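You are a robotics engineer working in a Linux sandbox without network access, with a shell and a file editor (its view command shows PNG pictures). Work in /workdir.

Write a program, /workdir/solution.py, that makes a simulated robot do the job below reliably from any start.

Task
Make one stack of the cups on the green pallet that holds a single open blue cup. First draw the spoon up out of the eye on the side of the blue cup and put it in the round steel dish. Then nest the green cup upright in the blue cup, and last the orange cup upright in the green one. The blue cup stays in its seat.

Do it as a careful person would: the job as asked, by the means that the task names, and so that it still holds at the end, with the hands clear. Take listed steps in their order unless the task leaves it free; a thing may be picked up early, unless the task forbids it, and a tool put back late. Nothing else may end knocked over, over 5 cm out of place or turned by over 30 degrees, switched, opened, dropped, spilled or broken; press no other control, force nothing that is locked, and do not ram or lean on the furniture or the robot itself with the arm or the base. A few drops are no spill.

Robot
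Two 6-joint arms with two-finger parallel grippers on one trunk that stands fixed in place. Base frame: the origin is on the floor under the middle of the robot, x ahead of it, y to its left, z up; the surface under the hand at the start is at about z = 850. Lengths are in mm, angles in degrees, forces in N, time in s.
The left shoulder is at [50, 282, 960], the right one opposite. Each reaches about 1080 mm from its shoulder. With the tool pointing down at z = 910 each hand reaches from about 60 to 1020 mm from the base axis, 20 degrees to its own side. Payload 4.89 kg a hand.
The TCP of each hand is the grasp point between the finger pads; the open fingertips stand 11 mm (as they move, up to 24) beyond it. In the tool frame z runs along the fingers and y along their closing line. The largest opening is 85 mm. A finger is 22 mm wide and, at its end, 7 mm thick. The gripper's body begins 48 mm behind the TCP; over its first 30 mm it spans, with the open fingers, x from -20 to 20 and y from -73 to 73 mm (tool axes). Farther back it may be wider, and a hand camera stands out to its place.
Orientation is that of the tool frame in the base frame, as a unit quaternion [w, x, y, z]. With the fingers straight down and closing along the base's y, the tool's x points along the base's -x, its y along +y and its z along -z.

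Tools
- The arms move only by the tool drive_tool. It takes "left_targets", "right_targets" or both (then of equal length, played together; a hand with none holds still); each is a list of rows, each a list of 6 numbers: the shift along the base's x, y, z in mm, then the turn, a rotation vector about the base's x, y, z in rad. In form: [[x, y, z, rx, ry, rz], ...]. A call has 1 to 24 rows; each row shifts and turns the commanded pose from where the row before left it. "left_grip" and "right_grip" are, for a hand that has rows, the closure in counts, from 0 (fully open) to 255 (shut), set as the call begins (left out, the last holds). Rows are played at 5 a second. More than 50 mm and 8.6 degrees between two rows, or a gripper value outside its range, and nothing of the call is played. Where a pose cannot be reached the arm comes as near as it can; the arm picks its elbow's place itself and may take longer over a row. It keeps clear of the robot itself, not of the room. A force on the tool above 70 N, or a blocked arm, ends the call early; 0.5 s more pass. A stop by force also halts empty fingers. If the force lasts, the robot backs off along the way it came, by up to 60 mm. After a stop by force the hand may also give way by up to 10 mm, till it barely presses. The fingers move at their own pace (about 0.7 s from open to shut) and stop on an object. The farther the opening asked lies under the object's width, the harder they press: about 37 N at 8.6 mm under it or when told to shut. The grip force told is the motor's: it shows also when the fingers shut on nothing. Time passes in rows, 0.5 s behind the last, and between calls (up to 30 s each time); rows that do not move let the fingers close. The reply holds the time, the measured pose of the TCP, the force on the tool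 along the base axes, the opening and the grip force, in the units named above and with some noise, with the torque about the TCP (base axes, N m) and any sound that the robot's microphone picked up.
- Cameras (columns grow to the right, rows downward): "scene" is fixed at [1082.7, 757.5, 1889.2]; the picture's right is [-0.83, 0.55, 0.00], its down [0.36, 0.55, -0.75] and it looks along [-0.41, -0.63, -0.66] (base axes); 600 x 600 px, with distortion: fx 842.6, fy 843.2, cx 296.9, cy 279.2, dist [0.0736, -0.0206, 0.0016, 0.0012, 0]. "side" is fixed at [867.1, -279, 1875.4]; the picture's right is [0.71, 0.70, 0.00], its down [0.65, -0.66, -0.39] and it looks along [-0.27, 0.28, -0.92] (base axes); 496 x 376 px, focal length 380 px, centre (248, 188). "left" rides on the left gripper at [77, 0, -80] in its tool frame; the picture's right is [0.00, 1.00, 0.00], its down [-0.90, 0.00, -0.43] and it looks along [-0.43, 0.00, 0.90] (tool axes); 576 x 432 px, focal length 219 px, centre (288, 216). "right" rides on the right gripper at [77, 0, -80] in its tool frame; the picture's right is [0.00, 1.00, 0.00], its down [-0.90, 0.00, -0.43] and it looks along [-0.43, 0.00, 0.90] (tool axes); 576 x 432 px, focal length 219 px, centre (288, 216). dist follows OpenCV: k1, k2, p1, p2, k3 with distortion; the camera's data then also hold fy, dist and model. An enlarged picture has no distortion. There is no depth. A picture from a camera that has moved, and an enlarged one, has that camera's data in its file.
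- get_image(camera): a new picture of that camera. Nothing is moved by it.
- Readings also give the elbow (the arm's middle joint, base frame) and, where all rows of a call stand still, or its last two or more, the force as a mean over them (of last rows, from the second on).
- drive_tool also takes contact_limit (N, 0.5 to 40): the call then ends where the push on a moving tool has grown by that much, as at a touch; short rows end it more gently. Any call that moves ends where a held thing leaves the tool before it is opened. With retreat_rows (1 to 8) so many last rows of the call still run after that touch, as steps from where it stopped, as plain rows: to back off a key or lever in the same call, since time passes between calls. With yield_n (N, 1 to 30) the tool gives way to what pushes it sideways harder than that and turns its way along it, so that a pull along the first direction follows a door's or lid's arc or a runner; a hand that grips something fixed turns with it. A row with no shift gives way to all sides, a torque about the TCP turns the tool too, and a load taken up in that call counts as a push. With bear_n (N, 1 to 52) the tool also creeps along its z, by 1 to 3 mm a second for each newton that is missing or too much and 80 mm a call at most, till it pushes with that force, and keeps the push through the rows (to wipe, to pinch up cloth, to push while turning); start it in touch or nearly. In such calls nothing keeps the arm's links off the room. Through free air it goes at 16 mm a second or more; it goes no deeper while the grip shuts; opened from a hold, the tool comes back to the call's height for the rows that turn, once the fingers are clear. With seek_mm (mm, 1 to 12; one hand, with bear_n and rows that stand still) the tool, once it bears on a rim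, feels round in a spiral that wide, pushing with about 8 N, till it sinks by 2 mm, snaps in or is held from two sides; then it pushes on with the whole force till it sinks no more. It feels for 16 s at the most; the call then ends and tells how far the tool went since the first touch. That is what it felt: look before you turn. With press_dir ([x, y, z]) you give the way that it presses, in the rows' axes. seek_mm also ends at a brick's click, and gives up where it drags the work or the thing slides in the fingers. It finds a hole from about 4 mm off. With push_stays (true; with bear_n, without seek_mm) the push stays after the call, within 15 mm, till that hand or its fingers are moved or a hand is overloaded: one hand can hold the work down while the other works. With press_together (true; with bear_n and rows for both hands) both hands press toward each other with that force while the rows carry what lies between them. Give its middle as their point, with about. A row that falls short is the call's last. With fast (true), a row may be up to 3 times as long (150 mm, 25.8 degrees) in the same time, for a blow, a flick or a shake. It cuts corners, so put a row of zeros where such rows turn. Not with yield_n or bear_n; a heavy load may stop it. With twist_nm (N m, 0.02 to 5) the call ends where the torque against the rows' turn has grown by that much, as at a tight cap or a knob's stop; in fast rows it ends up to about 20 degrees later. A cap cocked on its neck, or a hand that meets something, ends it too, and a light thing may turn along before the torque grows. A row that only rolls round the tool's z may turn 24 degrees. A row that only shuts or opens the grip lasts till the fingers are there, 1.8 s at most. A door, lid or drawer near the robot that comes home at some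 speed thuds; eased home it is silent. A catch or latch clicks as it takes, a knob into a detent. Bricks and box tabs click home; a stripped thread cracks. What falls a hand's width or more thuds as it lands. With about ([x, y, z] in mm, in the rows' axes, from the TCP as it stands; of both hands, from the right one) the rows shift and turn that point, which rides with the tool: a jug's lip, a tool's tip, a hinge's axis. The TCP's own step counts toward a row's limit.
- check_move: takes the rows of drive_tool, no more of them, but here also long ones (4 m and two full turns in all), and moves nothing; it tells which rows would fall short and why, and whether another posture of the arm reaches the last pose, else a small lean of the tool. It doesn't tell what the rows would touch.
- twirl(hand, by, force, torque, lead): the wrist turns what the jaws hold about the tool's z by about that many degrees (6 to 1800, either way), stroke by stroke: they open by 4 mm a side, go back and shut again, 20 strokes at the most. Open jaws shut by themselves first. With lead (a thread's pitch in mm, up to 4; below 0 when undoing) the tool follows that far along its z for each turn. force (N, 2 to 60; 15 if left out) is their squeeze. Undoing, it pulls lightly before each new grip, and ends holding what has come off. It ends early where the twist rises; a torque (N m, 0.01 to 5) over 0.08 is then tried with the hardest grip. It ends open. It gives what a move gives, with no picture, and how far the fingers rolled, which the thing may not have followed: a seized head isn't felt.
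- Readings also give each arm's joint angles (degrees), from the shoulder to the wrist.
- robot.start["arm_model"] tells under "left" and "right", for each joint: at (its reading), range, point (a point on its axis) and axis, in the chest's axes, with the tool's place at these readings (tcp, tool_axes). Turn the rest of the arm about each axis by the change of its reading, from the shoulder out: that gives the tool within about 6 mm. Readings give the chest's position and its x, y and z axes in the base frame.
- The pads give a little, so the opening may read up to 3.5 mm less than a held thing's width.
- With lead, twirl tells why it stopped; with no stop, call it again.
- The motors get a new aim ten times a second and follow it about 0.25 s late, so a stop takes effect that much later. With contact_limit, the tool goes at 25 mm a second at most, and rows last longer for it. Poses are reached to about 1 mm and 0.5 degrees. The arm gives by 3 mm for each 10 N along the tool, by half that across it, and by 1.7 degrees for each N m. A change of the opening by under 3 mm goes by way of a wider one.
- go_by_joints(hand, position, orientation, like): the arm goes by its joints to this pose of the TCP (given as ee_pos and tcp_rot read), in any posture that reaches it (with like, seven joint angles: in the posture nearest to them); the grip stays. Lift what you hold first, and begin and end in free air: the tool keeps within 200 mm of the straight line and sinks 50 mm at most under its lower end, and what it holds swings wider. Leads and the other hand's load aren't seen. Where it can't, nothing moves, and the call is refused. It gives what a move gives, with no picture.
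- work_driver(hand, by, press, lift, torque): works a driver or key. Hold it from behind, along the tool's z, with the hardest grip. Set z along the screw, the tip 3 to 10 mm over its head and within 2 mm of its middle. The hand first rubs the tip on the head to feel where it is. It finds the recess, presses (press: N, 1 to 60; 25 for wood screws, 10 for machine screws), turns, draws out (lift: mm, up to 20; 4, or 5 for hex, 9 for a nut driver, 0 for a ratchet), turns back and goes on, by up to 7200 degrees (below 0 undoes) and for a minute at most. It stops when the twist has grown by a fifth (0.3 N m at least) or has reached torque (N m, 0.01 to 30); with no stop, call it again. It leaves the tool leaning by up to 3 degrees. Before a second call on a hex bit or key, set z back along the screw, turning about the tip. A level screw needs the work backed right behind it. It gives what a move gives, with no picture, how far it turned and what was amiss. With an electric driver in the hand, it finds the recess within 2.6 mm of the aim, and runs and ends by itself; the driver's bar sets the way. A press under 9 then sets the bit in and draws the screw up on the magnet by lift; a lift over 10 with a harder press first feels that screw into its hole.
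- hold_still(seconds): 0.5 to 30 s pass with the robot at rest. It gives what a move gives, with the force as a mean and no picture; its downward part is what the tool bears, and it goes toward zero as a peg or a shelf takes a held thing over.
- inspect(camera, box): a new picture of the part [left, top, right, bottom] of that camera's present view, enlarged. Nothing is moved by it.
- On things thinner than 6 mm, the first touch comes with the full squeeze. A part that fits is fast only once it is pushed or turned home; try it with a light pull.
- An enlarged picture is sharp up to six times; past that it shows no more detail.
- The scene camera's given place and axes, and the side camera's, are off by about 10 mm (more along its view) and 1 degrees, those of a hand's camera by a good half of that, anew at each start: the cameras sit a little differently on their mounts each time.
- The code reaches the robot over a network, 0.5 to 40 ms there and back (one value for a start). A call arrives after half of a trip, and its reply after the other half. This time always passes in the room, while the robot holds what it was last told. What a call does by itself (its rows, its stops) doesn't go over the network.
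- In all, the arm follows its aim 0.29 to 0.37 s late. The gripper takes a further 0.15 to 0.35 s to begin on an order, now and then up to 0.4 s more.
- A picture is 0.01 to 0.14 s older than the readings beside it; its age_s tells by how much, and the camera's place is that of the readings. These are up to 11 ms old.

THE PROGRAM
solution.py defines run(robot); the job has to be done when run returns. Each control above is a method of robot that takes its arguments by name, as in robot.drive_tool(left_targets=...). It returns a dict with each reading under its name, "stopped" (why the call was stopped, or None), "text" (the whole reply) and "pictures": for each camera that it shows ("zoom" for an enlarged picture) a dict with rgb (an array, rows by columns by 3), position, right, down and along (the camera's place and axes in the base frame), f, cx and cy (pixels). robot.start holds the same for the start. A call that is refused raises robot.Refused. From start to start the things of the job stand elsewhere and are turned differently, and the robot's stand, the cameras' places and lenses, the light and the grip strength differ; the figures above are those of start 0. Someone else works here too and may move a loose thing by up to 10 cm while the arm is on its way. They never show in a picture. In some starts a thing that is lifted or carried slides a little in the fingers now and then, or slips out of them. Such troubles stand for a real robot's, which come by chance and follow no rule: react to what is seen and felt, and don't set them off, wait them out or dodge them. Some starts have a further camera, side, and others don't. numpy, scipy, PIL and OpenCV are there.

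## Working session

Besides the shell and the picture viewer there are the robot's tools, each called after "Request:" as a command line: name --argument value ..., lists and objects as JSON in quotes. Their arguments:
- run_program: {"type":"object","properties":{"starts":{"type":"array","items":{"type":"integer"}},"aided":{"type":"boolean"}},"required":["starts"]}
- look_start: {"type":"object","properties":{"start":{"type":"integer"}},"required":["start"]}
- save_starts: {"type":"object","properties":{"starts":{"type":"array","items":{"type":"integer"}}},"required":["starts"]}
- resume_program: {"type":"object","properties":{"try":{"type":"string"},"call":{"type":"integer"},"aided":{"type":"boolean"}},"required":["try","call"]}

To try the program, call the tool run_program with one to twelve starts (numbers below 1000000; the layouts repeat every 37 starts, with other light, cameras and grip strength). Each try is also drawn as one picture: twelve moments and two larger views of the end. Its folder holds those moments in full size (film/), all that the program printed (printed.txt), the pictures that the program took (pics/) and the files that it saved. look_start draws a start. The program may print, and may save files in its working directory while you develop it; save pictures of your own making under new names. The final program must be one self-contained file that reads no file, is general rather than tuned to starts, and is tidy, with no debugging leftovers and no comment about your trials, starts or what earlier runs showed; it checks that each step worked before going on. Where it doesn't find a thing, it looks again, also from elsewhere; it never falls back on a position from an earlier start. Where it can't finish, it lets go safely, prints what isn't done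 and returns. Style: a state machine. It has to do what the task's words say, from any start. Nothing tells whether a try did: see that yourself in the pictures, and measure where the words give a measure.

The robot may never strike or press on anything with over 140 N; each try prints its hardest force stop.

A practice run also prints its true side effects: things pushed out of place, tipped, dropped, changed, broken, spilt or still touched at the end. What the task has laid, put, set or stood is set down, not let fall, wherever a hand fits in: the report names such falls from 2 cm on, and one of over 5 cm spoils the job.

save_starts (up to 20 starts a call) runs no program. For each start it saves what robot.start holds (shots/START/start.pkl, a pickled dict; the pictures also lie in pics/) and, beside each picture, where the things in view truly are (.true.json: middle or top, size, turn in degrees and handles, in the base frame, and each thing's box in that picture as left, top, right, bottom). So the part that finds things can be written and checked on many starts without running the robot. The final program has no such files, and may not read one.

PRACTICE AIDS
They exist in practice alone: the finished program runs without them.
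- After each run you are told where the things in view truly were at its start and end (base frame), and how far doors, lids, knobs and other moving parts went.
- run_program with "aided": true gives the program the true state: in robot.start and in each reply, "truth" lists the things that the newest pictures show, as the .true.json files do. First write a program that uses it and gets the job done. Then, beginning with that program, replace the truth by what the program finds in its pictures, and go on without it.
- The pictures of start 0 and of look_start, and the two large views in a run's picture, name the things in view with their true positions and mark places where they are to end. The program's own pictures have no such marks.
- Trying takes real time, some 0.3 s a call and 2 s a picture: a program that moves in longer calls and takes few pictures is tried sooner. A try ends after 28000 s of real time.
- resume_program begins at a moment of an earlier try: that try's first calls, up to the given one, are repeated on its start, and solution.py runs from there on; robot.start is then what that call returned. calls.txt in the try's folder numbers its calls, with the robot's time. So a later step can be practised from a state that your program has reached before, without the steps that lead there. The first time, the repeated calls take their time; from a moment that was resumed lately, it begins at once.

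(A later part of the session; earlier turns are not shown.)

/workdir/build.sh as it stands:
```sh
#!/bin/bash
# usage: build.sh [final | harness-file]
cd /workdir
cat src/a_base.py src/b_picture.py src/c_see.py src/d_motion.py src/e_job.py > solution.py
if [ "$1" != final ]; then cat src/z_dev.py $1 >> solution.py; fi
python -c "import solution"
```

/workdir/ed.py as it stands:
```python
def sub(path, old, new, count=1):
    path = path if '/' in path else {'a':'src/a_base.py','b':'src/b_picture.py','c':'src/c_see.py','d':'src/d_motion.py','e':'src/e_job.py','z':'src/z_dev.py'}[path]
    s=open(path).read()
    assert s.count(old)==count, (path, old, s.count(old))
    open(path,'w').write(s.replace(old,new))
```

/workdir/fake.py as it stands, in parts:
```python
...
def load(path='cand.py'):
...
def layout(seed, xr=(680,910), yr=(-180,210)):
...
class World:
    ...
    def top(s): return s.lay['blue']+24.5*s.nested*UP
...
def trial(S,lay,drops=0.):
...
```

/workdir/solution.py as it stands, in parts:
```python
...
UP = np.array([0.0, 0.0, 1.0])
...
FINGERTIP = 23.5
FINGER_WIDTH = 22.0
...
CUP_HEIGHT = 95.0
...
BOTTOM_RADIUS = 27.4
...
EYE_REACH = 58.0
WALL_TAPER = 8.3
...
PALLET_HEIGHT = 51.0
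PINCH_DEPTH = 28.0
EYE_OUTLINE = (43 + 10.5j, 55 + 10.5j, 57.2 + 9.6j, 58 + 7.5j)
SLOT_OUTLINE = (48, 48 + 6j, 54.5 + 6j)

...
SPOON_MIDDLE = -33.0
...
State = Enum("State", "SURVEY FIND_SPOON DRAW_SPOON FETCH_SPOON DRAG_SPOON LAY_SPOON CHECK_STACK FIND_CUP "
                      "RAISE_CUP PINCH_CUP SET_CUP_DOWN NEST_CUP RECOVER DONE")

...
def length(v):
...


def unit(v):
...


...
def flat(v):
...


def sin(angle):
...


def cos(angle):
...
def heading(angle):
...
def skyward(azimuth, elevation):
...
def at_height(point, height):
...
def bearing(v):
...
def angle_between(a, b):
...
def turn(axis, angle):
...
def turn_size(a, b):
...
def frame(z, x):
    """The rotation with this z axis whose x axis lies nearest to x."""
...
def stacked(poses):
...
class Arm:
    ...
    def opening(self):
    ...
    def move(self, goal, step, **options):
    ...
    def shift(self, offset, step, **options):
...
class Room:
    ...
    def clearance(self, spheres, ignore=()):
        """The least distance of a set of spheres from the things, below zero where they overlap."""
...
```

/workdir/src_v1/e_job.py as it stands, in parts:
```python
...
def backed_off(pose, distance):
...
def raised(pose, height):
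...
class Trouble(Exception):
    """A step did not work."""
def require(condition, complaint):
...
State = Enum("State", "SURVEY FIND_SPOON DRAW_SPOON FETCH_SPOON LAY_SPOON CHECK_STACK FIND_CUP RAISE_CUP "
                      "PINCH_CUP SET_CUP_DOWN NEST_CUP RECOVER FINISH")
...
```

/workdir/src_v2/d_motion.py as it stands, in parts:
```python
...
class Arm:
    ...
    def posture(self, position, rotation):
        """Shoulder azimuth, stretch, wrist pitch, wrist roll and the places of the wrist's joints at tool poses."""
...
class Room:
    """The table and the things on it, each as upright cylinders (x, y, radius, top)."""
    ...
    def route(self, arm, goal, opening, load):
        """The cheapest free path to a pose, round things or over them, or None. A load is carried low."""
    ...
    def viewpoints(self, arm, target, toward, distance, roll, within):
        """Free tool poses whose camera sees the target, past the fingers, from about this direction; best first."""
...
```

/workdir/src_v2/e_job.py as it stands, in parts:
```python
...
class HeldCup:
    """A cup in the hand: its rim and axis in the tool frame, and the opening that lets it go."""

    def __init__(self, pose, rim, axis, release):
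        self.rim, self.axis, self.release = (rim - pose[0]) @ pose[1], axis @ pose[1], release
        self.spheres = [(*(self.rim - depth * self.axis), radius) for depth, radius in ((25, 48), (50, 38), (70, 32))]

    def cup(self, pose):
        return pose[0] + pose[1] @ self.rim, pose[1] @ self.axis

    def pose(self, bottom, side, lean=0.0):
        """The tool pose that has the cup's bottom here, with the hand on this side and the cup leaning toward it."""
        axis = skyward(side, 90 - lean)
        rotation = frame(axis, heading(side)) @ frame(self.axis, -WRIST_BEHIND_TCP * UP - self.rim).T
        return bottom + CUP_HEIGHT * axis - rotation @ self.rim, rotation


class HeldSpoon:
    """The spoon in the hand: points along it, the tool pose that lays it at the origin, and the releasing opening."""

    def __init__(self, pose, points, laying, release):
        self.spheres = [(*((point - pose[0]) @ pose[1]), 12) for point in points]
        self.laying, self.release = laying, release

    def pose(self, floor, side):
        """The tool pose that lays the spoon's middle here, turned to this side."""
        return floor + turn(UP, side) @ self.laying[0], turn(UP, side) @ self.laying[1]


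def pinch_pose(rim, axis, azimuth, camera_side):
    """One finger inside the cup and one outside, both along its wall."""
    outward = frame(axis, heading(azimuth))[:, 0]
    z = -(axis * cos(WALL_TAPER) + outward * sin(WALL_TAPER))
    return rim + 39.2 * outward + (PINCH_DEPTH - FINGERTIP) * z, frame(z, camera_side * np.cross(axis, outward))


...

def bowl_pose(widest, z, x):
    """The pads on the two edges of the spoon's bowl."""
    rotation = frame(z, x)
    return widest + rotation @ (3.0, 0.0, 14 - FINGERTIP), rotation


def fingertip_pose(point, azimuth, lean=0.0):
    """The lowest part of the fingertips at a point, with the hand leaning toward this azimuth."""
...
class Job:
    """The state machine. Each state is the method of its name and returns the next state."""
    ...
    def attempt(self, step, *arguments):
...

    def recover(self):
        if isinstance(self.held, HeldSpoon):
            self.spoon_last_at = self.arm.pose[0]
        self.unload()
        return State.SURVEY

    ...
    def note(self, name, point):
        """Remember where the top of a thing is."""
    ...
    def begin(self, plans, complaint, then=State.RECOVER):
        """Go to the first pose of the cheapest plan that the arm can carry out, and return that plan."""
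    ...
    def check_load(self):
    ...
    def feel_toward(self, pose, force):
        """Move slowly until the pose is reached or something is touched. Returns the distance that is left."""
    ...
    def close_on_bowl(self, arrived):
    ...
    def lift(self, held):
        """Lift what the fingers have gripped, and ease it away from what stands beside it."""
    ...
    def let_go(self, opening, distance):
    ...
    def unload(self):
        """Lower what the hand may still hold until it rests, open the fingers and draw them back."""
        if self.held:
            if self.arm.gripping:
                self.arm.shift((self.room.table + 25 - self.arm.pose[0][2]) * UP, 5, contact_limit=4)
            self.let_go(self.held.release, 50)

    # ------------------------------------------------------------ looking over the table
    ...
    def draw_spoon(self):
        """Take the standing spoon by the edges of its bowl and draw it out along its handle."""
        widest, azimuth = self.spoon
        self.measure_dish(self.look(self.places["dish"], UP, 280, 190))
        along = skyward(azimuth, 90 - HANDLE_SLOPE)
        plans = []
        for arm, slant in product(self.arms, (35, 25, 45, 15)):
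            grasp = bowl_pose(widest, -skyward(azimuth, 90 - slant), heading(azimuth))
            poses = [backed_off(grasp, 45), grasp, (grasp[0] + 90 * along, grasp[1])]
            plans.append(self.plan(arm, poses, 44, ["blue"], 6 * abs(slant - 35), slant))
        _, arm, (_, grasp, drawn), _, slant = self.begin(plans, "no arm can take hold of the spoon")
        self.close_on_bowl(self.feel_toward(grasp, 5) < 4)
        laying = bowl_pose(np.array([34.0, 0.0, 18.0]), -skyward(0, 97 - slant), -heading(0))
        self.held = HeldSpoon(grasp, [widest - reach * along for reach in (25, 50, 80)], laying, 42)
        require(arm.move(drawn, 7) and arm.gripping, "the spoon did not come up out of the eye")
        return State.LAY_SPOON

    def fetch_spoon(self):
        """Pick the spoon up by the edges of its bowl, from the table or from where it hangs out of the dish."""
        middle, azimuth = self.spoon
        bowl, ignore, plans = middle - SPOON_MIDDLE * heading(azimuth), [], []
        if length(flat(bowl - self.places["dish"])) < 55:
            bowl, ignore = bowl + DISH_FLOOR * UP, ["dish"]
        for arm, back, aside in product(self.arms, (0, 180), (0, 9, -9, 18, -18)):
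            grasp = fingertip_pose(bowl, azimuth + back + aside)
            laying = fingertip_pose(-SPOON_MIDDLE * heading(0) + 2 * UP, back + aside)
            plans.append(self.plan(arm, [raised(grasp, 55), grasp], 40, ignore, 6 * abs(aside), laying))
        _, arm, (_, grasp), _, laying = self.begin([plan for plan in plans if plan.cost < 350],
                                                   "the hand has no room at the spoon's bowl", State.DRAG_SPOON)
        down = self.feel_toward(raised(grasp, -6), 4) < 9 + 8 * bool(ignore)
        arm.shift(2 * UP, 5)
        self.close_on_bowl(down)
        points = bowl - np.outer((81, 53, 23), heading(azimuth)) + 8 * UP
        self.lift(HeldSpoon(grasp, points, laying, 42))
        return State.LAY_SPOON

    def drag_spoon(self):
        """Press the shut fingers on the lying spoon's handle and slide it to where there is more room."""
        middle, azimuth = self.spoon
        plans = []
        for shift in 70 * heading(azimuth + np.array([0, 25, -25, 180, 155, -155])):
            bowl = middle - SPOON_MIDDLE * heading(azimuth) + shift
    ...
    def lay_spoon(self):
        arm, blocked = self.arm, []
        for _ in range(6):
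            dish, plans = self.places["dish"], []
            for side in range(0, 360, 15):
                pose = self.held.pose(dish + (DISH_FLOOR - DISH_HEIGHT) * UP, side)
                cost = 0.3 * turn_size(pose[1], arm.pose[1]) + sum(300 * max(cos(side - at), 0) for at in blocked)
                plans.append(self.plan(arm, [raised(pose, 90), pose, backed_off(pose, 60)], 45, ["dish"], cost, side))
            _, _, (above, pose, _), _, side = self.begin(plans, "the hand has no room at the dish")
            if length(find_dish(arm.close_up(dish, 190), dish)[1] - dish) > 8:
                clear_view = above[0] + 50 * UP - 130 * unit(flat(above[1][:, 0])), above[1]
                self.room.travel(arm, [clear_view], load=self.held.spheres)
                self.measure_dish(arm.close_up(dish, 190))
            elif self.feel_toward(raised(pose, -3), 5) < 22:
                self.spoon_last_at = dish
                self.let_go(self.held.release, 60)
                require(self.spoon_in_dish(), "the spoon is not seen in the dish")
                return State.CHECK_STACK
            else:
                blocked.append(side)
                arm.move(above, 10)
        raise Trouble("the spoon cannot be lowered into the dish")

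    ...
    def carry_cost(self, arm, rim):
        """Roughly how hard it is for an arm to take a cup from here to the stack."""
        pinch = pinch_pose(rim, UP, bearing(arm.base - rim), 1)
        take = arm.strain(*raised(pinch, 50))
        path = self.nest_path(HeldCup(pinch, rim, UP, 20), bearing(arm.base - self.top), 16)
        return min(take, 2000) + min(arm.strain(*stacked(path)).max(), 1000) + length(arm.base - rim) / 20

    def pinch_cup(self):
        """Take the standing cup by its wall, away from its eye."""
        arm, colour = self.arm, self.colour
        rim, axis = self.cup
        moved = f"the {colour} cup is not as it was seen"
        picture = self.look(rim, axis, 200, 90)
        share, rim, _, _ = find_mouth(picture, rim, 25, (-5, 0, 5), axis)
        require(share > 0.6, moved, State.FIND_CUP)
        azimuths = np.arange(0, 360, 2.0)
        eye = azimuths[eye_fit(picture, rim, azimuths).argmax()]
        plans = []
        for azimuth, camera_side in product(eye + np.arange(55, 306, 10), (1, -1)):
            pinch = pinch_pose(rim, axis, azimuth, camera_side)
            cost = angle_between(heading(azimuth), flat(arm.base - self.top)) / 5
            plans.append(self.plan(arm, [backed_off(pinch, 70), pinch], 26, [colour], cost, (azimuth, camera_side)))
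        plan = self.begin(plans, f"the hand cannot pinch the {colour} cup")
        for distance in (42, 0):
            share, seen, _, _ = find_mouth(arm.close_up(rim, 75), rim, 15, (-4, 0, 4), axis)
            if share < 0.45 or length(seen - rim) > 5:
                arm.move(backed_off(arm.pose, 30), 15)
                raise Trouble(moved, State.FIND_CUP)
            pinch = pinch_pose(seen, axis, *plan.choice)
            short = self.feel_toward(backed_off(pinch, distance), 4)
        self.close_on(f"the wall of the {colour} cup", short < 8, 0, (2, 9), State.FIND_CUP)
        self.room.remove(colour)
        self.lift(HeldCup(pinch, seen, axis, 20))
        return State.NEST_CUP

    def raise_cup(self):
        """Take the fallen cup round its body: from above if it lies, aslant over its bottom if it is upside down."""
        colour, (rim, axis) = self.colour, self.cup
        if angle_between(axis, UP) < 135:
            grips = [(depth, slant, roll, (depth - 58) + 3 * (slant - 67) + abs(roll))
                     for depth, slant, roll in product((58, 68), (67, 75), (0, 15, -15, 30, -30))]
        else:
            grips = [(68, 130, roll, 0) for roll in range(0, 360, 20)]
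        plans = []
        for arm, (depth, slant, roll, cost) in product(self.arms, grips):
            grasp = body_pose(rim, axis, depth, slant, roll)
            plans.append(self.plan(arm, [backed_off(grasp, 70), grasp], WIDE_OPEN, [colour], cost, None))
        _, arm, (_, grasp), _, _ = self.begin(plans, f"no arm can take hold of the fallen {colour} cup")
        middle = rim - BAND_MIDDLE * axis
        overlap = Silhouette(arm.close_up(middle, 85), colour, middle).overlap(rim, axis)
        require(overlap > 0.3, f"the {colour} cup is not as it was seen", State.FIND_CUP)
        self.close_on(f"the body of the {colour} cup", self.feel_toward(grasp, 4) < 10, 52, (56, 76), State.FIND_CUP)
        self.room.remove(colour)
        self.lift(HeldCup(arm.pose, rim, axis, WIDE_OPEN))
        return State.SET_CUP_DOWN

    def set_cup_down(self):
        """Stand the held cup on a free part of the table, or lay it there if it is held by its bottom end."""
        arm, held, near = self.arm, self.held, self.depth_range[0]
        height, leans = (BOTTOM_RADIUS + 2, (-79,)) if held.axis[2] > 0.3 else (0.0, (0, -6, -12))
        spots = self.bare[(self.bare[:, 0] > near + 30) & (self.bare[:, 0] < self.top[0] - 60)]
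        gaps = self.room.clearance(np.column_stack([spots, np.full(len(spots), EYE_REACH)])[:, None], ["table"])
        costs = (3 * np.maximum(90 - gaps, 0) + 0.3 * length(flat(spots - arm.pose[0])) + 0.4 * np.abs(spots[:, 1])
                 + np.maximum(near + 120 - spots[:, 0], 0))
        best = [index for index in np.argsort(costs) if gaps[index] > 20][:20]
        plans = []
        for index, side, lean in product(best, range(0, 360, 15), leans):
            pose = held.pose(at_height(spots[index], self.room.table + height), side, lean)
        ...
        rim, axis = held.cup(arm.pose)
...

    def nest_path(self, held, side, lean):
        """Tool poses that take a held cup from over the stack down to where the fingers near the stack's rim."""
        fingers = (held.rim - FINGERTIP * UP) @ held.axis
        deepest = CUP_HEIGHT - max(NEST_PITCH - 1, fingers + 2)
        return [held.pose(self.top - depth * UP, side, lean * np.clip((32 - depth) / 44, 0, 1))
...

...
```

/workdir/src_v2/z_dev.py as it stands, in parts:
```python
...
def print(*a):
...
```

```bash
cd /workdir && cat > p1.py <<'E'
from ed import sub
sub('a','''PINCH_DEPTH = 28.0
''','''PINCH_DEPTH = 28.0
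PINCH_SLANTS = (0.0, 30.0)
''')
sub('a','"RAISE_CUP PINCH_CUP SET_CUP_DOWN NEST_CUP RECOVER DONE"','"RAISE_CUP PINCH_CUP NEST_CUP SET_DOWN RECOVER DONE"')
sub('e','''    """A cup in the hand: its rim and axis in the tool frame, and the opening that lets it go."""

''','''    """A cup in the hand: its rim and axis in the tool frame, and the opening that lets it go."""

    headroom = 35.0

''')
sub('e','''        return bottom + CUP_HEIGHT * axis - rotation @ self.rim, rotation

''','''        return bottom + CUP_HEIGHT * axis - rotation @ self.rim, rotation

    def resting_poses(self, spot, side):
        """Tool poses, with costs, that stand the cup on a spot, or lay it there if it is held by its bottom end."""
        if self.axis[2] > 0.3:
            return [(self.pose(spot + (BOTTOM_RADIUS + 2) * UP, side, -79), 0)]
        return [(self.pose(spot, side, -lean), 5 * lean) for lean in (0, 6, 12)]

''')
sub('e','''    """The spoon in the hand: points along it, the tool pose that lays it at the origin, and the releasing opening."""

    def __init__(self, pose, points, laying, release):
        self.spheres = [(*((point - pose[0]) @ pose[1]), 12) for point in points]
        self.laying, self.release = laying, release
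''','''    """The spoon in the hand: points along it, and the tool pose that lays it at the origin."""

    headroom = 90.0
    release = 42.0

    def __init__(self, pose, points, laying):
        self.spheres = [(*((point - pose[0]) @ pose[1]), 12) for point in points]
        self.laying = laying
''')
sub('e','''        return floor + turn(UP, side) @ self.laying[0], turn(UP, side) @ self.laying[1]

''','''        return floor + turn(UP, side) @ self.laying[0], turn(UP, side) @ self.laying[1]

    def resting_poses(self, spot, side):
        return [(self.pose(spot, side), 0)]

''')
sub('e','''def pinch_pose(rim, axis, azimuth, camera_side):
    """One finger inside the cup and one outside, both along its wall."""
    outward = frame(axis, heading(azimuth))[:, 0]
    z = -(axis * cos(WALL_TAPER) + outward * sin(WALL_TAPER))
    return rim + 39.2 * outward + (PINCH_DEPTH - FINGERTIP) * z, frame(z, camera_side * np.cross(axis, outward))
''','''def pinch_pose(rim, axis, azimuth, camera_side, slant):
    """One finger inside the cup and one outside, both flat on its wall. Slanting them along the wall gains reach."""
    outward = frame(axis, heading(azimuth))[:, 0]
    along = camera_side * np.cross(axis, outward)
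    down = -(axis * cos(WALL_TAPER) + outward * sin(WALL_TAPER))
    z = down * cos(slant) + along * sin(slant)
    tips = (PINCH_DEPTH - FINGER_WIDTH / 2 * sin(slant)) * down + PINCH_DEPTH / 2 * sin(slant) / cos(slant) * along
    return rim + 39.2 * outward + tips - FINGERTIP * z, frame(z, along)
''')
sub('e','''def bowl_pose(widest, z, x):
    """The pads on the two edges of the spoon's bowl."""
    rotation = frame(z, x)
    return widest + rotation @ (3.0, 0.0, 14 - FINGERTIP), rotation
''','''def bowl_pose(widest, azimuth, slant, lean=0.0):
    """The pads on the two edges of the spoon's bowl, with the hand slanting toward an azimuth and leaning across it."""
    rotation = turn(heading(azimuth), lean) @ frame(-skyward(azimuth, 90 - slant), heading(azimuth))
    return widest + rotation @ (3.0, 0.0, 14 - FINGERTIP), rotation
''')
sub('e','''    def recover(self):
        if isinstance(self.held, HeldSpoon):
            self.spoon_last_at = self.arm.pose[0]
        self.unload()
''','''    def recover(self):
        self.unload()
''')
sub('e','''        """Lower what the hand may still hold until it rests, open the fingers and draw them back."""
        if self.held:
            if self.arm.gripping:
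                self.arm.shift((self.room.table + 25 - self.arm.pose[0][2]) * UP, 5, contact_limit=4)
            self.let_go(self.held.release, 50)
''','''        """Set down what the hand may still hold, on a free place or else right below, and open the fingers."""
        if self.held and self.arm.gripping:
            self.attempt(self.set_down)
        if isinstance(self.held, HeldSpoon):
            self.spoon_last_at = self.arm.pose[0]
        if self.held:
            if self.arm.gripping:
                self.arm.shift((self.room.table + 25 - self.arm.pose[0][2]) * UP, 5, contact_limit=4)
            self.let_go(self.held.release, 50)

    def set_down(self):
        """Put the load on a free part of the table, to be taken again in another way or by the other arm."""
        arm, held, near = self.arm, self.held, self.depth_range[0]
        spots = self.bare[(self.bare[:, 0] > near + 30) & (self.bare[:, 0] < self.top[0] - 60)]
        spots = at_height(spots, self.room.table)
        gaps = self.room.clearance(np.column_stack([spots, np.full(len(spots), EYE_REACH)])[:, None], ["table"])
        costs = (3 * np.maximum(90 - gaps, 0) + 0.3 * length(flat(spots - arm.pose[0])) + 0.4 * np.abs(spots[:, 1])
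                 + np.maximum(near + 120 - spots[:, 0], 0))
        best = [index for index in np.argsort(costs) if gaps[index] > 20][:20]
        plans = []
        for index, side in product(best, range(0, 360, 15)):
            for pose, cost in held.resting_poses(spots[index], side):
                cost += costs[index] + 0.3 * turn_size(pose[1], arm.pose[1])
                poses = [raised(pose, held.headroom), pose, backed_off(pose, 70)]
                plans.append(self.plan(arm, poses, held.release, [], cost, spots[index]))
        _, _, (_, pose, _), _, spot = self.begin(plans, "there is no free place to set the load down")
        self.feel_toward(raised(pose, -12), 3)
        self.let_go(held.release, 70)
        if isinstance(held, HeldSpoon):
            self.spoon_last_at = spot
            return State.FIND_SPOON
        rim, axis = held.cup(pose)
        self.note(self.colour, at_height(rim - 40 * axis, self.room.table + CUP_HEIGHT))
        return State.FIND_CUP
''')
s=open('src/e_job.py').read(); a=s.index('    def set_cup_down'); b=s.index('    def nest_path'); s=s[:a]+s[b:]
s=s.replace('State.SET_CUP_DOWN','State.SET_DOWN'); open('src/e_job.py','w').write(s)
sub('e','''        for arm, slant in product(self.arms, (35, 25, 45, 15)):
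            grasp = bowl_pose(widest, -skyward(azimuth, 90 - slant), heading(azimuth))
            poses = [backed_off(grasp, 45), grasp, (grasp[0] + 90 * along, grasp[1])]
            plans.append(self.plan(arm, poses, 44, ["blue"], 6 * abs(slant - 35), slant))
        _, arm, (_, grasp, drawn), _, slant = self.begin(plans, "no arm can take hold of the spoon")
        self.close_on_bowl(self.feel_toward(grasp, 5) < 4)
        laying = bowl_pose(np.array([34.0, 0.0, 18.0]), -skyward(0, 97 - slant), -heading(0))
        self.held = HeldSpoon(grasp, [widest - reach * along for reach in (25, 50, 80)], laying, 42)
        require(arm.move(drawn, 7) and arm.gripping, "the spoon did not come up out of the eye")
        return State.LAY_SPOON
''','''        for arm, slant, lean in product(self.arms, (35, 25, 45, 15), (0, 10, -10, 20, -20)):
            grasp = bowl_pose(widest, azimuth, slant, lean)
            laying = bowl_pose(34 * heading(0) + 18 * UP, 180 + lean, -28)
            held = HeldSpoon(grasp, [widest - reach * along for reach in (25, 50, 80)], laying)
            poses = [backed_off(grasp, 45), grasp] + [(grasp[0] + rise * along, grasp[1]) for rise in (90, 130)]
            cost = 2.5 * abs(slant - 35) + 2.5 * abs(lean) + self.dish_cost(arm, held)
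            plans.append(self.plan(arm, poses, 44, ["blue"], cost, held))
        _, arm, (_, grasp, drawn, _), _, held = self.begin(plans, "no arm can take hold of the spoon")
        self.close_on_bowl(self.feel_toward(grasp, 5) < 4)
        if not arm.move(drawn, 7) and arm.gripping:
            self.feel_toward(grasp, 3)
            self.let_go(held.release, 45)
            raise Trouble("the spoon did not come up out of the eye", State.FIND_SPOON)
        self.held = held
        self.check_load()
        return State.LAY_SPOON

    def dish_cost(self, arm, held):
        """Roughly how hard it is for an arm to bring the spoon, held in this way, to the dish."""
        return min(arm.strain(*held.pose(self.places["dish"] + 60 * UP, np.arange(0, 360, 15))).min(), 300)
''')
sub('e','''        for arm, back, aside in product(self.arms, (0, 180), (0, 9, -9, 18, -18)):
            grasp = fingertip_pose(bowl, azimuth + back + aside)
            laying = fingertip_pose(-SPOON_MIDDLE * heading(0) + 2 * UP, back + aside)
            plans.append(self.plan(arm, [raised(grasp, 55), grasp], 40, ignore, 6 * abs(aside), laying))
        _, arm, (_, grasp), _, laying = self.begin([plan for plan in plans if plan.cost < 350],
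                                                   "the hand has no room at the spoon's bowl", State.DRAG_SPOON)
''','''        points = bowl - np.outer((81, 53, 23), heading(azimuth)) + 8 * UP
        for arm, back, aside in product(self.arms, (0, 180), (0, 9, -9, 18, -18)):
            grasp = fingertip_pose(bowl, azimuth + back + aside)
            held = HeldSpoon(grasp, points, fingertip_pose(-SPOON_MIDDLE * heading(0) + 2 * UP, back + aside))
            plan = self.plan(arm, [raised(grasp, 55), grasp], 40, ignore, 6 * abs(aside), held)
            if plan.cost < 350:
                plans.append(plan._replace(cost=plan.cost + self.dish_cost(arm, held)))
        _, arm, (_, grasp), _, held = self.begin(plans, "the hand has no room at the spoon's bowl", State.DRAG_SPOON)
''')
sub('e','''        points = bowl - np.outer((81, 53, 23), heading(azimuth)) + 8 * UP
        self.lift(HeldSpoon(grasp, points, laying, 42))
''','''        self.lift(held)
''')
sub('e','''                plans.append(self.plan(arm, [raised(pose, 90), pose, backed_off(pose, 60)], 45, ["dish"], cost, side))
            _, _, (above, pose, _), _, side = self.begin(plans, "the hand has no room at the dish")
''','''                poses = [raised(pose, self.held.headroom), pose, backed_off(pose, 60)]
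                plans.append(self.plan(arm, poses, 45, ["dish"], cost, side))
            _, _, (above, pose, _), _, side = self.begin(plans, "the hand has no room at the dish", State.SET_DOWN)
''')
sub('e','''        pinch = pinch_pose(rim, UP, bearing(arm.base - rim), 1)
        take = arm.strain(*raised(pinch, 50))
        path = self.nest_path(HeldCup(pinch, rim, UP, 20), bearing(arm.base - self.top), 16)
        return min(take, 2000) + min(arm.strain(*stacked(path)).max(), 1000) + length(arm.base - rim) / 20
''','''        take = arm.strain(*raised(pinch_pose(rim, UP, bearing(arm.base - rim), 1, 0), 50))
        return min(take, 2000) + min(self.nest_costs(arm).values()) + length(arm.base - rim) / 20

    def nest_costs(self, arm):
        """For each way to pinch a cup, roughly how hard it is for an arm to nest it."""
        inward, costs = bearing(arm.base - self.top), {}
        for camera_side, slant in product((1, -1), PINCH_SLANTS):
            held = HeldCup(pinch_pose(self.top, UP, 0, camera_side, slant), self.top, UP, 20)
            strain = arm.strain(*stacked(self.nest_path(held, inward, 0))).max()
            costs[camera_side, slant] = min(strain, 1000) + slant / 2
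        return costs
''')
sub('e','''        for azimuth, camera_side in product(eye + np.arange(55, 306, 10), (1, -1)):
            pinch = pinch_pose(rim, axis, azimuth, camera_side)
            cost = angle_between(heading(azimuth), flat(arm.base - self.top)) / 5
            plans.append(self.plan(arm, [backed_off(pinch, 70), pinch], 26, [colour], cost, (azimuth, camera_side)))
''','''        for azimuth, (way, cost) in product(eye + np.arange(55, 306, 10), self.nest_costs(arm).items()):
            pinch = pinch_pose(rim, axis, azimuth, *way)
            cost += angle_between(flat(-pinch[1][:, 2]), flat(arm.base - self.top)) / 5
            plans.append(self.plan(arm, [backed_off(pinch, 70), pinch], 26, [colour], cost, (azimuth, *way)))
''')
sub('e','short < 8, 0, (2, 9), State.FIND_CUP)','short < 8, 0, (2, 12), State.FIND_CUP)')
sub('e','''        fingers = (held.rim - FINGERTIP * UP) @ held.axis
''','''        fingers = (held.rim - FINGERTIP * UP) @ held.axis + FINGER_WIDTH / 2 * abs(held.axis[0])
''')
E
python p1.py && ./build.sh final && cp solution.py cand.py && awk 'length>120{print FILENAME": "FNR}' solution.py; export OMP_NUM_THREADS=1; (python fake.py cand.py 0 30 '(880,910)' > f1.txt 2>&1 & python fake.py cand.py 100 130 '(910,950)' > f2.txt 2>&1; wait); cut -c1-250 f1.txt f2.txt
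```

```text
4 ok   [908, 19] [872, -451] [683, -120] [603, 291]  {'nest_cup: the hand cannot bring the cup into the': 2}
22 ok   [891, -102] [543, -361] [606, -46] [790, 189]  {'nest_cup: the hand cannot bring the cup into the': 1}
28 ok   [906, 165] [797, -323] [428, 11] [804, 504]  {'find_spoon: there is no free place to look from': 1}
ok 30 of 30 time 118 stretch pct [795. 803. 806.] {'nest_cup: the hand cannot bring the cup into the stack': 2, 'find_spoon: there is no free place to look from': 1}
100 ok   [943, 53] [655, -431] [773, 84] [706, 237]  {'nest_cup: the hand cannot bring the cup into the': 4}
102 ok   [916, 49] [819, -341] [720, -63] [465, 134]  {'nest_cup: the hand cannot bring the cup into the': 1}
105 FAIL [936, 207] [587, -106] [810, 120] [695, 267]  {'draw_spoon: no arm can take hold of the spoon': 7}
109 ok   [932, 148] [798, -229] [688, -50] [497, 300]  {'find_spoon: there is no free place to look from': 1}
115 FAIL [938, 55] [733, -141] [438, -167] [702, 168]  {'nest_cup: the hand cannot bring the cup into the': 7}
116 ok   [917, 162] [711, -117] [550, 77] [556, 313]  {'draw_spoon: no arm can take hold of the spoon': 1}
118 FAIL [947, 186] [654, -235] [666, -63] [725, 515]  {'find_spoon: there is no free place to look from': 1, 'draw_spoon: no arm can take hold of the spoon': 7}
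119 ok   [948, 106] [824, -341] [760, -147] [680, 53]  {'find_spoon: there is no free place to look from': 1}
122 ok   [943, -112] [824, -424] [456, -168] [707, -112]  {'nest_cup: the hand cannot bring the cup into the': 1}
ok 27 of 30 time 147 stretch pct [802. 807. 808.] {'nest_cup: the hand cannot bring the cup into the stack': 4, 'draw_spoon: no arm can take hold of the spoon': 3, 'find_spoon: there is no free place to look from': 3}
```

```bash
cd /workdir && cat > fdbg.py <<'E'
import fake,sys,numpy as np
S=fake.load('cand.py'); seed=int(sys.argv[1]); lay=fake.layout(seed,eval(sys.argv[2])); print({k:np.round(v).tolist() for k,v in lay.items()})
import builtins; P=lambda *a: builtins.print(*a,file=sys.stderr)
be=S.Job.begin
def begin(j,plans,c,*a):
    fin=sorted((p for p in plans if np.isfinite(p.cost)),key=lambda p:p.cost)
    try: p=be(j,plans,c,*a)
    except S.Trouble as t:
        P('  FAIL',t,'finite',len(fin),'of',len(plans),'at',j.arm.name,j.arm.pose[0].round(),np.round(j.arm.posture(*j.arm.pose)[:4]),[(round(float(q.cost)),np.round(q.arm.posture(*q.poses[0])[:4]).tolist()) for q in fin[:3]]); raise
    P('  plan',c[:30],p.arm.name,round(float(p.cost)),'rank',[q is p for q in fin].index(True),'of',len(fin),np.round(p.choice) if isinstance(p.choice,(tuple,int)) else '',np.round(p.arm.posture(*p.poses[1])[:4])); return p
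S.Job.begin=begin
fa=S.Room.face
def face(r,arm,target,toward,distance,roll=None,within=50):
    ok=fa(r,arm,target,toward,distance,roll,within)
    if not ok:
        v=list(r.viewpoints(arm,target,toward,distance,roll,within)); P('  noface',arm.name,target.round(),toward.round(2),len(v),'from',np.round(arm.posture(*arm.pose)[:4]),[np.round(arm.posture(*x)[:4]).tolist() for x in v[:10:3]],[r.route(arm,x,85,()) is not None for x in v[:30]].count(True))
    return ok
S.Room.face=face
W=fake.trial(S,lay,float(sys.argv[3]) if len(sys.argv)>3 else 0); print(W.ok,W.said[-1],W.events)
E
for a in "4 (880,910)" "22 (880,910)" "28 (880,910)" "115 (910,950)" "116 (910,950)"; do set -- $a; python fdbg.py $1 $2 2>&1 | cut -c1-260 | head -14; done
```

```text
  plan no arm can take hold of the sp right 51 rank 0 of 10  [  9. 708.  31. -69.]
  plan the hand has no room at the di right 24 rank 0 of 13 90 [  -2.  682.   11. -114.]
  plan the hand cannot pinch the gree right 87 rank 0 of 86 [409.  -1.  30.] [  26.  634.    5. -116.]
  FAIL the hand cannot bring the cup into the stack finite 11 of 21 at right [705. -88. 971.] [  26.  642.    5. -116.] [(61, [12.0, 741.0, 26.0, 115.0]), (67, [17.0, 724.0, 37.0, 143.0]), (69, [10.0, 704.0, 33.0, 116.0])]
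  plan there is no free place to set  right 50 rank 0 of 1059  [  28.  692.    1. -109.]
  plan the hand cannot pinch the gree right 84 rank 0 of 81 [409.  -1.  30.] [  28.  679.    4. -114.]
  FAIL the hand cannot bring the cup into the stack finite 11 of 21 at right [733. -48. 971.] [  28.  687.    4. -114.] [(61, [12.0, 741.0, 26.0, 115.0]), (67, [17.0, 724.0, 37.0, 143.0]), (69, [10.0, 704.0, 33.0, 116.0])]
  plan there is no free place to set  right 59 rank 0 of 1059  [  28.  692.    1. -109.]
  plan the hand cannot pinch the gree right 91 rank 0 of 81 [529.  -1.  30.] [ 10. 519.  19. 113.]
  plan the hand cannot bring the cup  right 38 rank 0 of 11 [-128.    8.] [ 12. 739.  26. 115.]
  plan the hand cannot pinch the oran left 74 rank 0 of 100 [209.   1.  30.] [  11.  347.   18. -110.]
  plan the hand cannot bring the cup  left 31 rank 0 of 11 [130.   8.] [ -10.  732.   26. -115.]
{'blue': [908.0, 19.0, 973.0], 'dish': [872.0, -451.0, 892.0], 'green': [683.0, -120.0, 945.0], 'orange': [603.0, 291.0, 945.0], 'eyes': [354.0, 133.0], 'seed': 4}
True Done: the spoon is in the dish and the cups are stacked. []
  plan no arm can take hold of the sp right 36 rank 0 of 13  [ -0. 690.  17. -78.]
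  plan the hand has no room at the di right 19 rank 0 of 23 75 [  8. 455.  -7. -75.]
  plan the hand cannot pinch the gree right 54 rank 0 of 96 [203.   1.   0.] [ 23. 518.   8. -90.]
  plan the hand cannot bring the cup  right 34 rank 0 of 13 [-159.    8.] [  11.  734.   16. -100.]
  plan the hand cannot pinch the oran left 119 rank 0 of 74 [315.   1.  30.] [-18. 695.   8. 121.]
  FAIL the hand cannot bring the cup into the stack finite 5 of 21 at left [815. 159. 971.] [-18. 703.   8. 121.] [(95, [-17.0, 774.0, 26.0, -115.0]), (100, [-22.0, 758.0, 37.0, -143.0]), (103, [-16.0, 738.0, 33.0, -117.0])]
  plan there is no free place to set  left 69 rank 0 of 1145  [-35. 678.   6. 118.]
  plan the hand cannot pinch the oran right 53 rank 0 of 73 [415.  -1.  30.] [  35.  688.    4. -113.]
  plan the hand cannot bring the cup  right 29 rank 0 of 13 [-134.    0.] [  6. 728.  19. 113.]
{'blue': [891.0, -102.0, 973.0], 'dish': [543.0, -361.0, 892.0], 'green': [606.0, -46.0, 945.0], 'orange': [790.0, 189.0, 945.0], 'eyes': [19.0, 200.0], 'seed': 22}
True Done: the spoon is in the dish and the cups are stacked. []
  noface right [896. 115. 976.] [-0.15 -0.81  0.57] 520 from [ 19. 755.  30. 125.] [[16.0, 734.0, 54.0, -58.0], [17.0, 737.0, 53.0, -59.0], [16.0, 715.0, 60.0, -69.0], [17.0, 760.0, 47.0, -48.0]] 8
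  plan no arm can take hold of the sp right 102 rank 0 of 4  [ 19. 766.  34. -60.]
  plan the hand has no room at the di right 22 rank 0 of 16 75 [  8. 680.  -2. -86.]
  plan the hand cannot pinch the gree left 51 rank 0 of 100 [497.  -1.   0.] [-32. 414.   8. 100.]
  plan the hand cannot bring the cup  left 27 rank 0 of 15 [163.   8.] [ -7. 728.  16. 100.]
  plan the hand cannot pinch the oran left 56 rank 0 of 85 [537.  -1.   0.] [ 19. 600.   8. 112.]
  plan the hand cannot bring the cup  left 38 rank 0 of 13 [163.   8.] [ -7. 739.  16. 100.]
{'blue': [906.0, 165.0, 973.0], 'dish': [797.0, -323.0, 892.0], 'green': [428.0, 11.0, 945.0], 'orange': [804.0, 504.0, 945.0], 'eyes': [192.0, 283.0], 'seed': 28}
True Done: the spoon is in the dish and the cups are stacked. []
  plan no arm can take hold of the sp right 85 rank 0 of 5  [ 11. 748.  32. -67.]
  plan the hand has no room at the di right 20 rank 0 of 17 75 [ 23. 705.  -9. -70.]
  plan the hand cannot pinch the gree right 122 rank 0 of 100 [203.  -1.  30.] [ -4. 327.  -7.  59.]
  plan the hand cannot bring the cup  right 85 rank 0 of 5 [-127.    8.] [ 14. 780.  26. 116.]
  plan the hand cannot pinch the oran left 91 rank 0 of 83 [321.   1.  30.] [-22. 647.   2. 110.]
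  FAIL the hand cannot bring the cup into the stack finite 9 of 21 at left [730. 140. 971.] [-22. 656.   2. 110.] [(65, [-7.0, 746.0, 26.0, -115.0]), (70, [-12.0, 729.0, 37.0, -143.0]), (72, [-5.0, 708.0, 33.0, -116.0])]
  plan there is no free place to set  left 58 rank 0 of 1294  [-25. 668.   3. 112.]
  plan the hand cannot pinch the oran left 89 rank 0 of 76 [311.   1.  30.] [-25. 655.   6. 117.]
  FAIL the hand cannot bring the cup into the stack finite 9 of 21 at left [733.  88. 971.] [-25. 663.   6. 117.] [(65, [-7.0, 746.0, 26.0, -115.0]), (70, [-12.0, 729.0, 37.0, -143.0]), (73, [-5.0, 708.0, 33.0, -116.0])]
  plan there is no free place to set  left 49 rank 0 of 1293  [-28. 692.   1. 109.]
  plan the hand cannot pinch the oran left 88 rank 0 of 74 [311.   1.  30.] [-28. 679.   4. 114.]
  FAIL the hand cannot bring the cup into the stack finite 9 of 21 at left [733.  48. 971.] [-28. 687.   4. 114.] [(65, [-7.0, 746.0, 26.0, -115.0]), (70, [-12.0, 729.0, 37.0, -143.0]), (73, [-5.0, 708.0, 33.0, -116.0])]
  plan there is no free place to set  left 53 rank 0 of 1296  [-28. 692.   1. 109.]
  plan the hand cannot pinch the oran left 103 rank 0 of 74 [291.   1.  30.] [-28. 629.  15. 137.]
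  FAIL no arm can take hold of the spoon finite 3 of 40 at right [ 872.   74. 1048.] [ 19. 763.  30. 124.] [(206, [18.0, 756.0, 34.0, -61.0]), (214, [15.0, 738.0, 38.0, -61.0]), (231, [14.0, 764.0, 30.0, -60.0])]
  plan no arm can take hold of the sp right 206 rank 0 of 3  [ 19. 774.  34. -60.]
  plan the hand has no room at the di right 20 rank 0 of 18 75 [ 25. 701. -10. -68.]
  plan the hand cannot pinch the gree left 57 rank 0 of 99 [169.  -1.   0.] [-24. 464.   8.  78.]
  plan the hand cannot bring the cup  left 40 rank 0 of 13 [163.   8.] [ -7. 739.  16. 100.]
  plan the hand cannot pinch the oran left 57 rank 0 of 99 [199.   1.  30.] [ 18. 320.   9. -91.]
  plan the hand cannot bring the cup  left 9 rank 0 of 13 [138.   0.] [  -2.  733.   19. -113.]
{'blue': [917.0, 162.0, 973.0], 'dish': [711.0, -117.0, 892.0], 'green': [550.0, 77.0, 945.0], 'orange': [556.0, 313.0, 945.0], 'eyes': [114.0, 64.0], 'seed': 116}
True Done: the spoon is in the dish and the cups are stacked. []
```

```bash
cd /workdir && cat > p2.py <<'E'
from ed import sub
sub('d','''        aside = np.outer(np.sin(np.pi * index / index[-1]), unit(np.cross(UP, straight[-1] - straight[0])))
''','''        aside, inward = unit(np.cross(UP, straight[-1] - straight[0])), unit(flat(arm.base - straight.mean(axis=0)))
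        swerves = np.vstack([np.outer((0, 50, -50, 100, -100, 150, -150), aside), np.outer((70, 140, 220), inward)])
''')
sub('d','''            for swerve in (0, 50, -50, 100, -100, 150, -150) if risk < lowest else ():
                positions = straight + swerve * aside
''','''            for swerve in swerves if risk < lowest else ():
                positions = straight + np.outer(np.sin(np.pi * index / index[-1]), swerve)
''')
sub('d','risk + abs(swerve) / 3','risk + length(swerve) / 3')
sub('e','''        return min(take, 2000) + min(self.nest_costs(arm).values()) + length(arm.base - rim) / 20

    def nest_costs(self, arm):
        """For each way to pinch a cup, roughly how hard it is for an arm to nest it."""
        inward, costs = bearing(arm.base - self.top), {}
        for camera_side, slant in product((1, -1), PINCH_SLANTS):
            held = HeldCup(pinch_pose(self.top, UP, 0, camera_side, slant), self.top, UP, 20)
            strain = arm.strain(*stacked(self.nest_path(held, inward, 0))).max()
            costs[camera_side, slant] = min(strain, 1000) + slant / 2
        return costs
''','''        return min(take, 2000) + min(self.ways_to_pinch(arm))[0] + length(arm.base - rim) / 20

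    def ways_to_pinch(self, arm):
        """Yields how hard nesting would be, the wrist's roll there, and the camera's side and slant of the pinch."""
        for camera_side, slant in product((1, -1), PINCH_SLANTS):
            held = HeldCup(pinch_pose(self.top, UP, 0, camera_side, slant), self.top, UP, 20)
            path = self.nest_path(held, bearing(arm.base - self.top), 0)
            cost = min(arm.strain(*stacked(path)).max(), 1000) + slant / 2
            yield cost, arm.posture(*path[0])[3], (camera_side, slant)
''')
sub('e','''        for azimuth, (way, cost) in product(eye + np.arange(55, 306, 10), self.nest_costs(arm).items()):
            pinch = pinch_pose(rim, axis, azimuth, *way)
            cost += angle_between(flat(-pinch[1][:, 2]), flat(arm.base - self.top)) / 5
''','''        for azimuth, (cost, roll, way) in product(eye + np.arange(55, 306, 10), self.ways_to_pinch(arm)):
            pinch = pinch_pose(rim, axis, azimuth, *way)
            cost += abs(arm.posture(*pinch)[3] - roll) / 4
''')
sub('e','(0, 10, -10, 20, -20)','(0, 10, -10, 20, -20, 28, -28)')
E
python p2.py && ./build.sh final && cp solution.py cand.py && awk 'length>120{print FILENAME": "FNR}' solution.py; export OMP_NUM_THREADS=1; (python fake.py cand.py 0 70 '(880,910)' > f1.txt 2>&1 & python fake.py cand.py 100 160 '(910,950)' > f2.txt 2>&1; wait); cut -c1-250 f1.txt f2.txt
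```

```text
ok 70 of 70 time 216 stretch pct [786. 801. 808.] {}
154 ok   [933, 77] [620, -349] [820, -158] [658, 385]  {'nest_cup: the hand cannot bring the cup into the': 1}
ok 60 of 60 time 177 stretch pct [795. 807. 808.] {'nest_cup: the hand cannot bring the cup into the stack': 1}
```

```bash
cd /workdir && ./build.sh && export OMP_NUM_THREADS=1 && (nohup sh -c "python fake.py cand.py 200 320 '(660,880)' > f3.txt 2>&1; python fake.py cand.py 400 520 '(660,910)' 0.5 > f4.txt 2>&1" >/dev/null 2>&1 &)
```

```text
(no output)
```

Request:
run_program --starts '[23,24,25,29,60,61,62,66]' --aided true

```text
start 23: the program ran to its end; ended at 178 s after 126 calls; force stops 0; side effects: none; picture: runs/036_start23/film.png
truly, at the start (base frame, mm): coffee spoon middle [894.0, 119.0, 942.0], turned -24.0 degrees; steel parts dish middle [600.0, -125.0, 871.0], turned 142.0 degrees; cup middle [465.0, 46.0, 898.0], turned -90.0 degrees; cup middle [902.0, 158.0, 925.0], turned -100.0 degrees; cup middle [542.0, 423.0, 898.0], turned -3.0 degrees; puzzle tray middle [670.0, 420.0, 856.0], turned -88.0 degrees
truly, at the end (base frame, mm): coffee spoon middle [609.0, -134.0, 867.0], turned 55.0 degrees; steel parts dish middle [600.0, -125.0, 871.0], turned 142.0 degrees; cup middle [906.0, 157.0, 949.0], turned -72.0 degrees; cup middle [903.0, 157.0, 925.0], turned -93.0 degrees; cup middle [910.0, 161.0, 972.0], turned -29.0 degrees
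truly, parts that move: rail carriage slides from 0 (shut) to 300 (open) mm: 0 at the start, 0 to 0 on the way, 0 at the end; air regulator knob turns from 0 (shut) to 180 (open) degrees: 180 at the start, 180 to 180 on the way, 180 at the end; lid stopper turns from 0 (shut) to 80 (open) degrees: 0 at the start, 0 to 0 on the way, 0 at the end; red emergency stop slides from 0 (shut) to 8 (open) mm: 0 at the start, 0 to 0 on the way, 0 at the end
Done: the spoon is in the dish and the cups are stacked.

start 24: the program ran to its end; ended at 234 s after 162 calls; force stops 0; side effects: none; picture: runs/036_start24/film.png
truly, at the start (base frame, mm): coffee spoon middle [894.0, -72.0, 942.0], turned -24.0 degrees; steel parts dish middle [856.0, -311.0, 871.0], turned 104.0 degrees; cup middle [636.0, -132.0, 898.0], turned -51.0 degrees; cup middle [902.0, -33.0, 925.0], turned -100.0 degrees; cup middle [824.0, 210.0, 898.0], turned -162.0 degrees
truly, at the end (base frame, mm): coffee spoon middle [857.0, -315.0, 867.0], turned 106.0 degrees; steel parts dish middle [856.0, -311.0, 871.0], turned 104.0 degrees; cup middle [909.0, -37.0, 950.0], turned -46.0 degrees; cup middle [902.0, -39.0, 925.0], turned -99.0 degrees; cup middle [895.0, -29.0, 975.0], turned 171.0 degrees
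pinch_cup: the green cup is not as it was seen
Done: the spoon is in the dish and the cups are stacked.

start 25: the program ran to its end; ended at 176 s after 130 calls; force stops 0; side effects: none; picture: runs/036_start25/film.png
truly, at the start (base frame, mm): coffee spoon middle [894.0, -59.0, 942.0], turned -24.0 degrees; steel parts dish middle [811.0, -196.0, 871.0], turned -82.0 degrees; cup middle [480.0, -104.0, 898.0], turned 133.0 degrees; cup middle [902.0, -20.0, 925.0], turned -100.0 degrees; cup middle [679.0, 120.0, 898.0], turned -59.0 degrees
truly, at the end (base frame, mm): coffee spoon middle [809.0, -196.0, 867.0], turned 105.0 degrees; steel parts dish middle [811.0, -196.0, 871.0], turned -82.0 degrees; cup middle [903.0, -11.0, 949.0], turned 119.0 degrees; cup middle [905.0, -27.0, 925.0], turned -105.0 degrees; cup middle [911.0, -26.0, 972.0], turned -61.0 degrees
Done: the spoon is in the dish and the cups are stacked.

start 29: the program ran to its end; ended at 205 s after 144 calls; force stops 0; side effects: none; picture: runs/036_start29/film.png
truly, at the start (base frame, mm): coffee spoon middle [894.0, 123.0, 942.0], turned -24.0 degrees; steel parts dish middle [706.0, -199.0, 871.0], turned -179.0 degrees; cup middle [452.0, 19.0, 898.0], turned -6.0 degrees; cup middle [902.0, 162.0, 925.0], turned -100.0 degrees; cup middle [720.0, 216.0, 898.0], turned -127.0 degrees; puzzle tray middle [670.0, 420.0, 856.0], turned -88.0 degrees
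truly, at the end (base frame, mm): coffee spoon middle [712.0, -202.0, 867.0], turned 77.0 degrees; steel parts dish middle [706.0, -199.0, 871.0], turned -179.0 degrees; cup middle [912.0, 173.0, 950.0], turned 18.0 degrees; cup middle [905.0, 162.0, 925.0], turned -85.0 degrees; cup middle [898.0, 164.0, 975.0], turned -133.0 degrees
truly, parts that move: rail carriage slides from 0 (shut) to 300 (open) mm: 0 at the start, 0 to 0 on the way, 0 at the end; lid stopper turns from 0 (shut) to 80 (open) degrees: 0 at the start, 0 to 0 on the way, 0 at the end
Done: the spoon is in the dish and the cups are stacked.

start 60: the program ran to its end; ended at 183 s after 125 calls; force stops 0; side effects: none; picture: runs/036_start60/film.png
truly, at the start (base frame, mm): coffee spoon middle [894.0, 119.0, 942.0], turned -24.0 degrees; steel parts dish middle [600.0, -125.0, 871.0], turned 142.0 degrees; cup middle [465.0, 46.0, 898.0], turned -90.0 degrees; cup middle [902.0, 158.0, 925.0], turned -100.0 degrees; cup middle [542.0, 422.0, 898.0], turned -3.0 degrees; puzzle tray middle [670.0, 420.0, 856.0], turned -88.0 degrees
truly, at the end (base frame, mm): coffee spoon middle [603.0, -128.0, 867.0], turned 63.0 degrees; steel parts dish middle [600.0, -125.0, 871.0], turned 142.0 degrees; cup middle [904.0, 158.0, 950.0], turned -71.0 degrees; cup middle [902.0, 158.0, 925.0], turned -86.0 degrees; cup middle [909.0, 162.0, 974.0], turned -30.0 degrees
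truly, parts that move: rail carriage slides from 0 (shut) to 300 (open) mm: 0 at the start, 0 to 0 on the way, 0 at the end; lid stopper turns from 0 (shut) to 80 (open) degrees: 0 at the start, 0 to 0 on the way, 0 at the end; lid stopper turns from 0 (shut) to 80 (open) degrees: 0 at the start, 0 to 0 on the way, 0 at the end; lid stopper turns from 0 (shut) to 80 (open) degrees: 0 at the start, 0 to 0 on the way, 0 at the end
Done: the spoon is in the dish and the cups are stacked.

start 61: the program ran to its end; ended at 204 s after 146 calls; force stops 0; side effects: none; picture: runs/036_start61/film.png
truly, at the start (base frame, mm): coffee spoon middle [894.0, -72.0, 942.0], turned -24.0 degrees; steel parts dish middle [856.0, -311.0, 871.0], turned 104.0 degrees; cup middle [636.0, -132.0, 898.0], turned -51.0 degrees; cup middle [902.0, -33.0, 925.0], turned -100.0 degrees; cup middle [824.0, 210.0, 898.0], turned -162.0 degrees
truly, at the end (base frame, mm): coffee spoon middle [857.0, -311.0, 867.0], turned 104.0 degrees; steel parts dish middle [856.0, -311.0, 871.0], turned 104.0 degrees; cup middle [912.0, -35.0, 950.0], turned -45.0 degrees; cup middle [905.0, -38.0, 925.0], turned -97.0 degrees; cup middle [898.0, -28.0, 975.0], turned 173.0 degrees
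Done: the spoon is in the dish and the cups are stacked.

start 62: the program ran to its end; ended at 182 s after 131 calls; force stops 0; side effects: none; picture: runs/036_start62/film.png
truly, at the start (base frame, mm): coffee spoon middle [894.0, -59.0, 942.0], turned -24.0 degrees; steel parts dish middle [811.0, -196.0, 871.0], turned -82.0 degrees; cup middle [480.0, -104.0, 898.0], turned 133.0 degrees; cup middle [902.0, -20.0, 925.0], turned -100.0 degrees; cup middle [679.0, 120.0, 898.0], turned -59.0 degrees
truly, at the end (base frame, mm): coffee spoon middle [812.0, -195.0, 867.0], turned 109.0 degrees; steel parts dish middle [811.0, -196.0, 871.0], turned -82.0 degrees; cup middle [904.0, -5.0, 950.0], turned 93.0 degrees; cup middle [904.0, -21.0, 925.0], turned -96.0 degrees; cup middle [908.0, -21.0, 974.0], turned -65.0 degrees
Done: the spoon is in the dish and the cups are stacked.

start 66: the program ran to its end; ended at 206 s after 141 calls; force stops 0; side effects: none; picture: runs/036_start66/film.png
truly, at the start (base frame, mm): coffee spoon middle [894.0, 123.0, 942.0], turned -24.0 degrees; steel parts dish middle [706.0, -199.0, 871.0], turned -179.0 degrees; cup middle [452.0, 19.0, 898.0], turned -6.0 degrees; cup middle [902.0, 162.0, 925.0], turned -100.0 degrees; cup middle [720.0, 216.0, 898.0], turned -127.0 degrees
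truly, at the end (base frame, mm): coffee spoon middle [716.0, -199.0, 867.0], turned 74.0 degrees; steel parts dish middle [706.0, -199.0, 871.0], turned -179.0 degrees; cup middle [910.0, 173.0, 951.0], turned 18.0 degrees; cup middle [902.0, 162.0, 925.0], turned -85.0 degrees; cup middle [895.0, 165.0, 974.0], turned -140.0 degrees
truly, parts that move: rail carriage slides from 0 (shut) to 300 (open) mm: 0 at the start, 0 to 0 on the way, 0 at the end; lid stopper turns from 0 (shut) to 80 (open) degrees: 0 at the start, 0 to 0 on the way, 0 at the end
Done: the spoon is in the dish and the cups are stacked.
```

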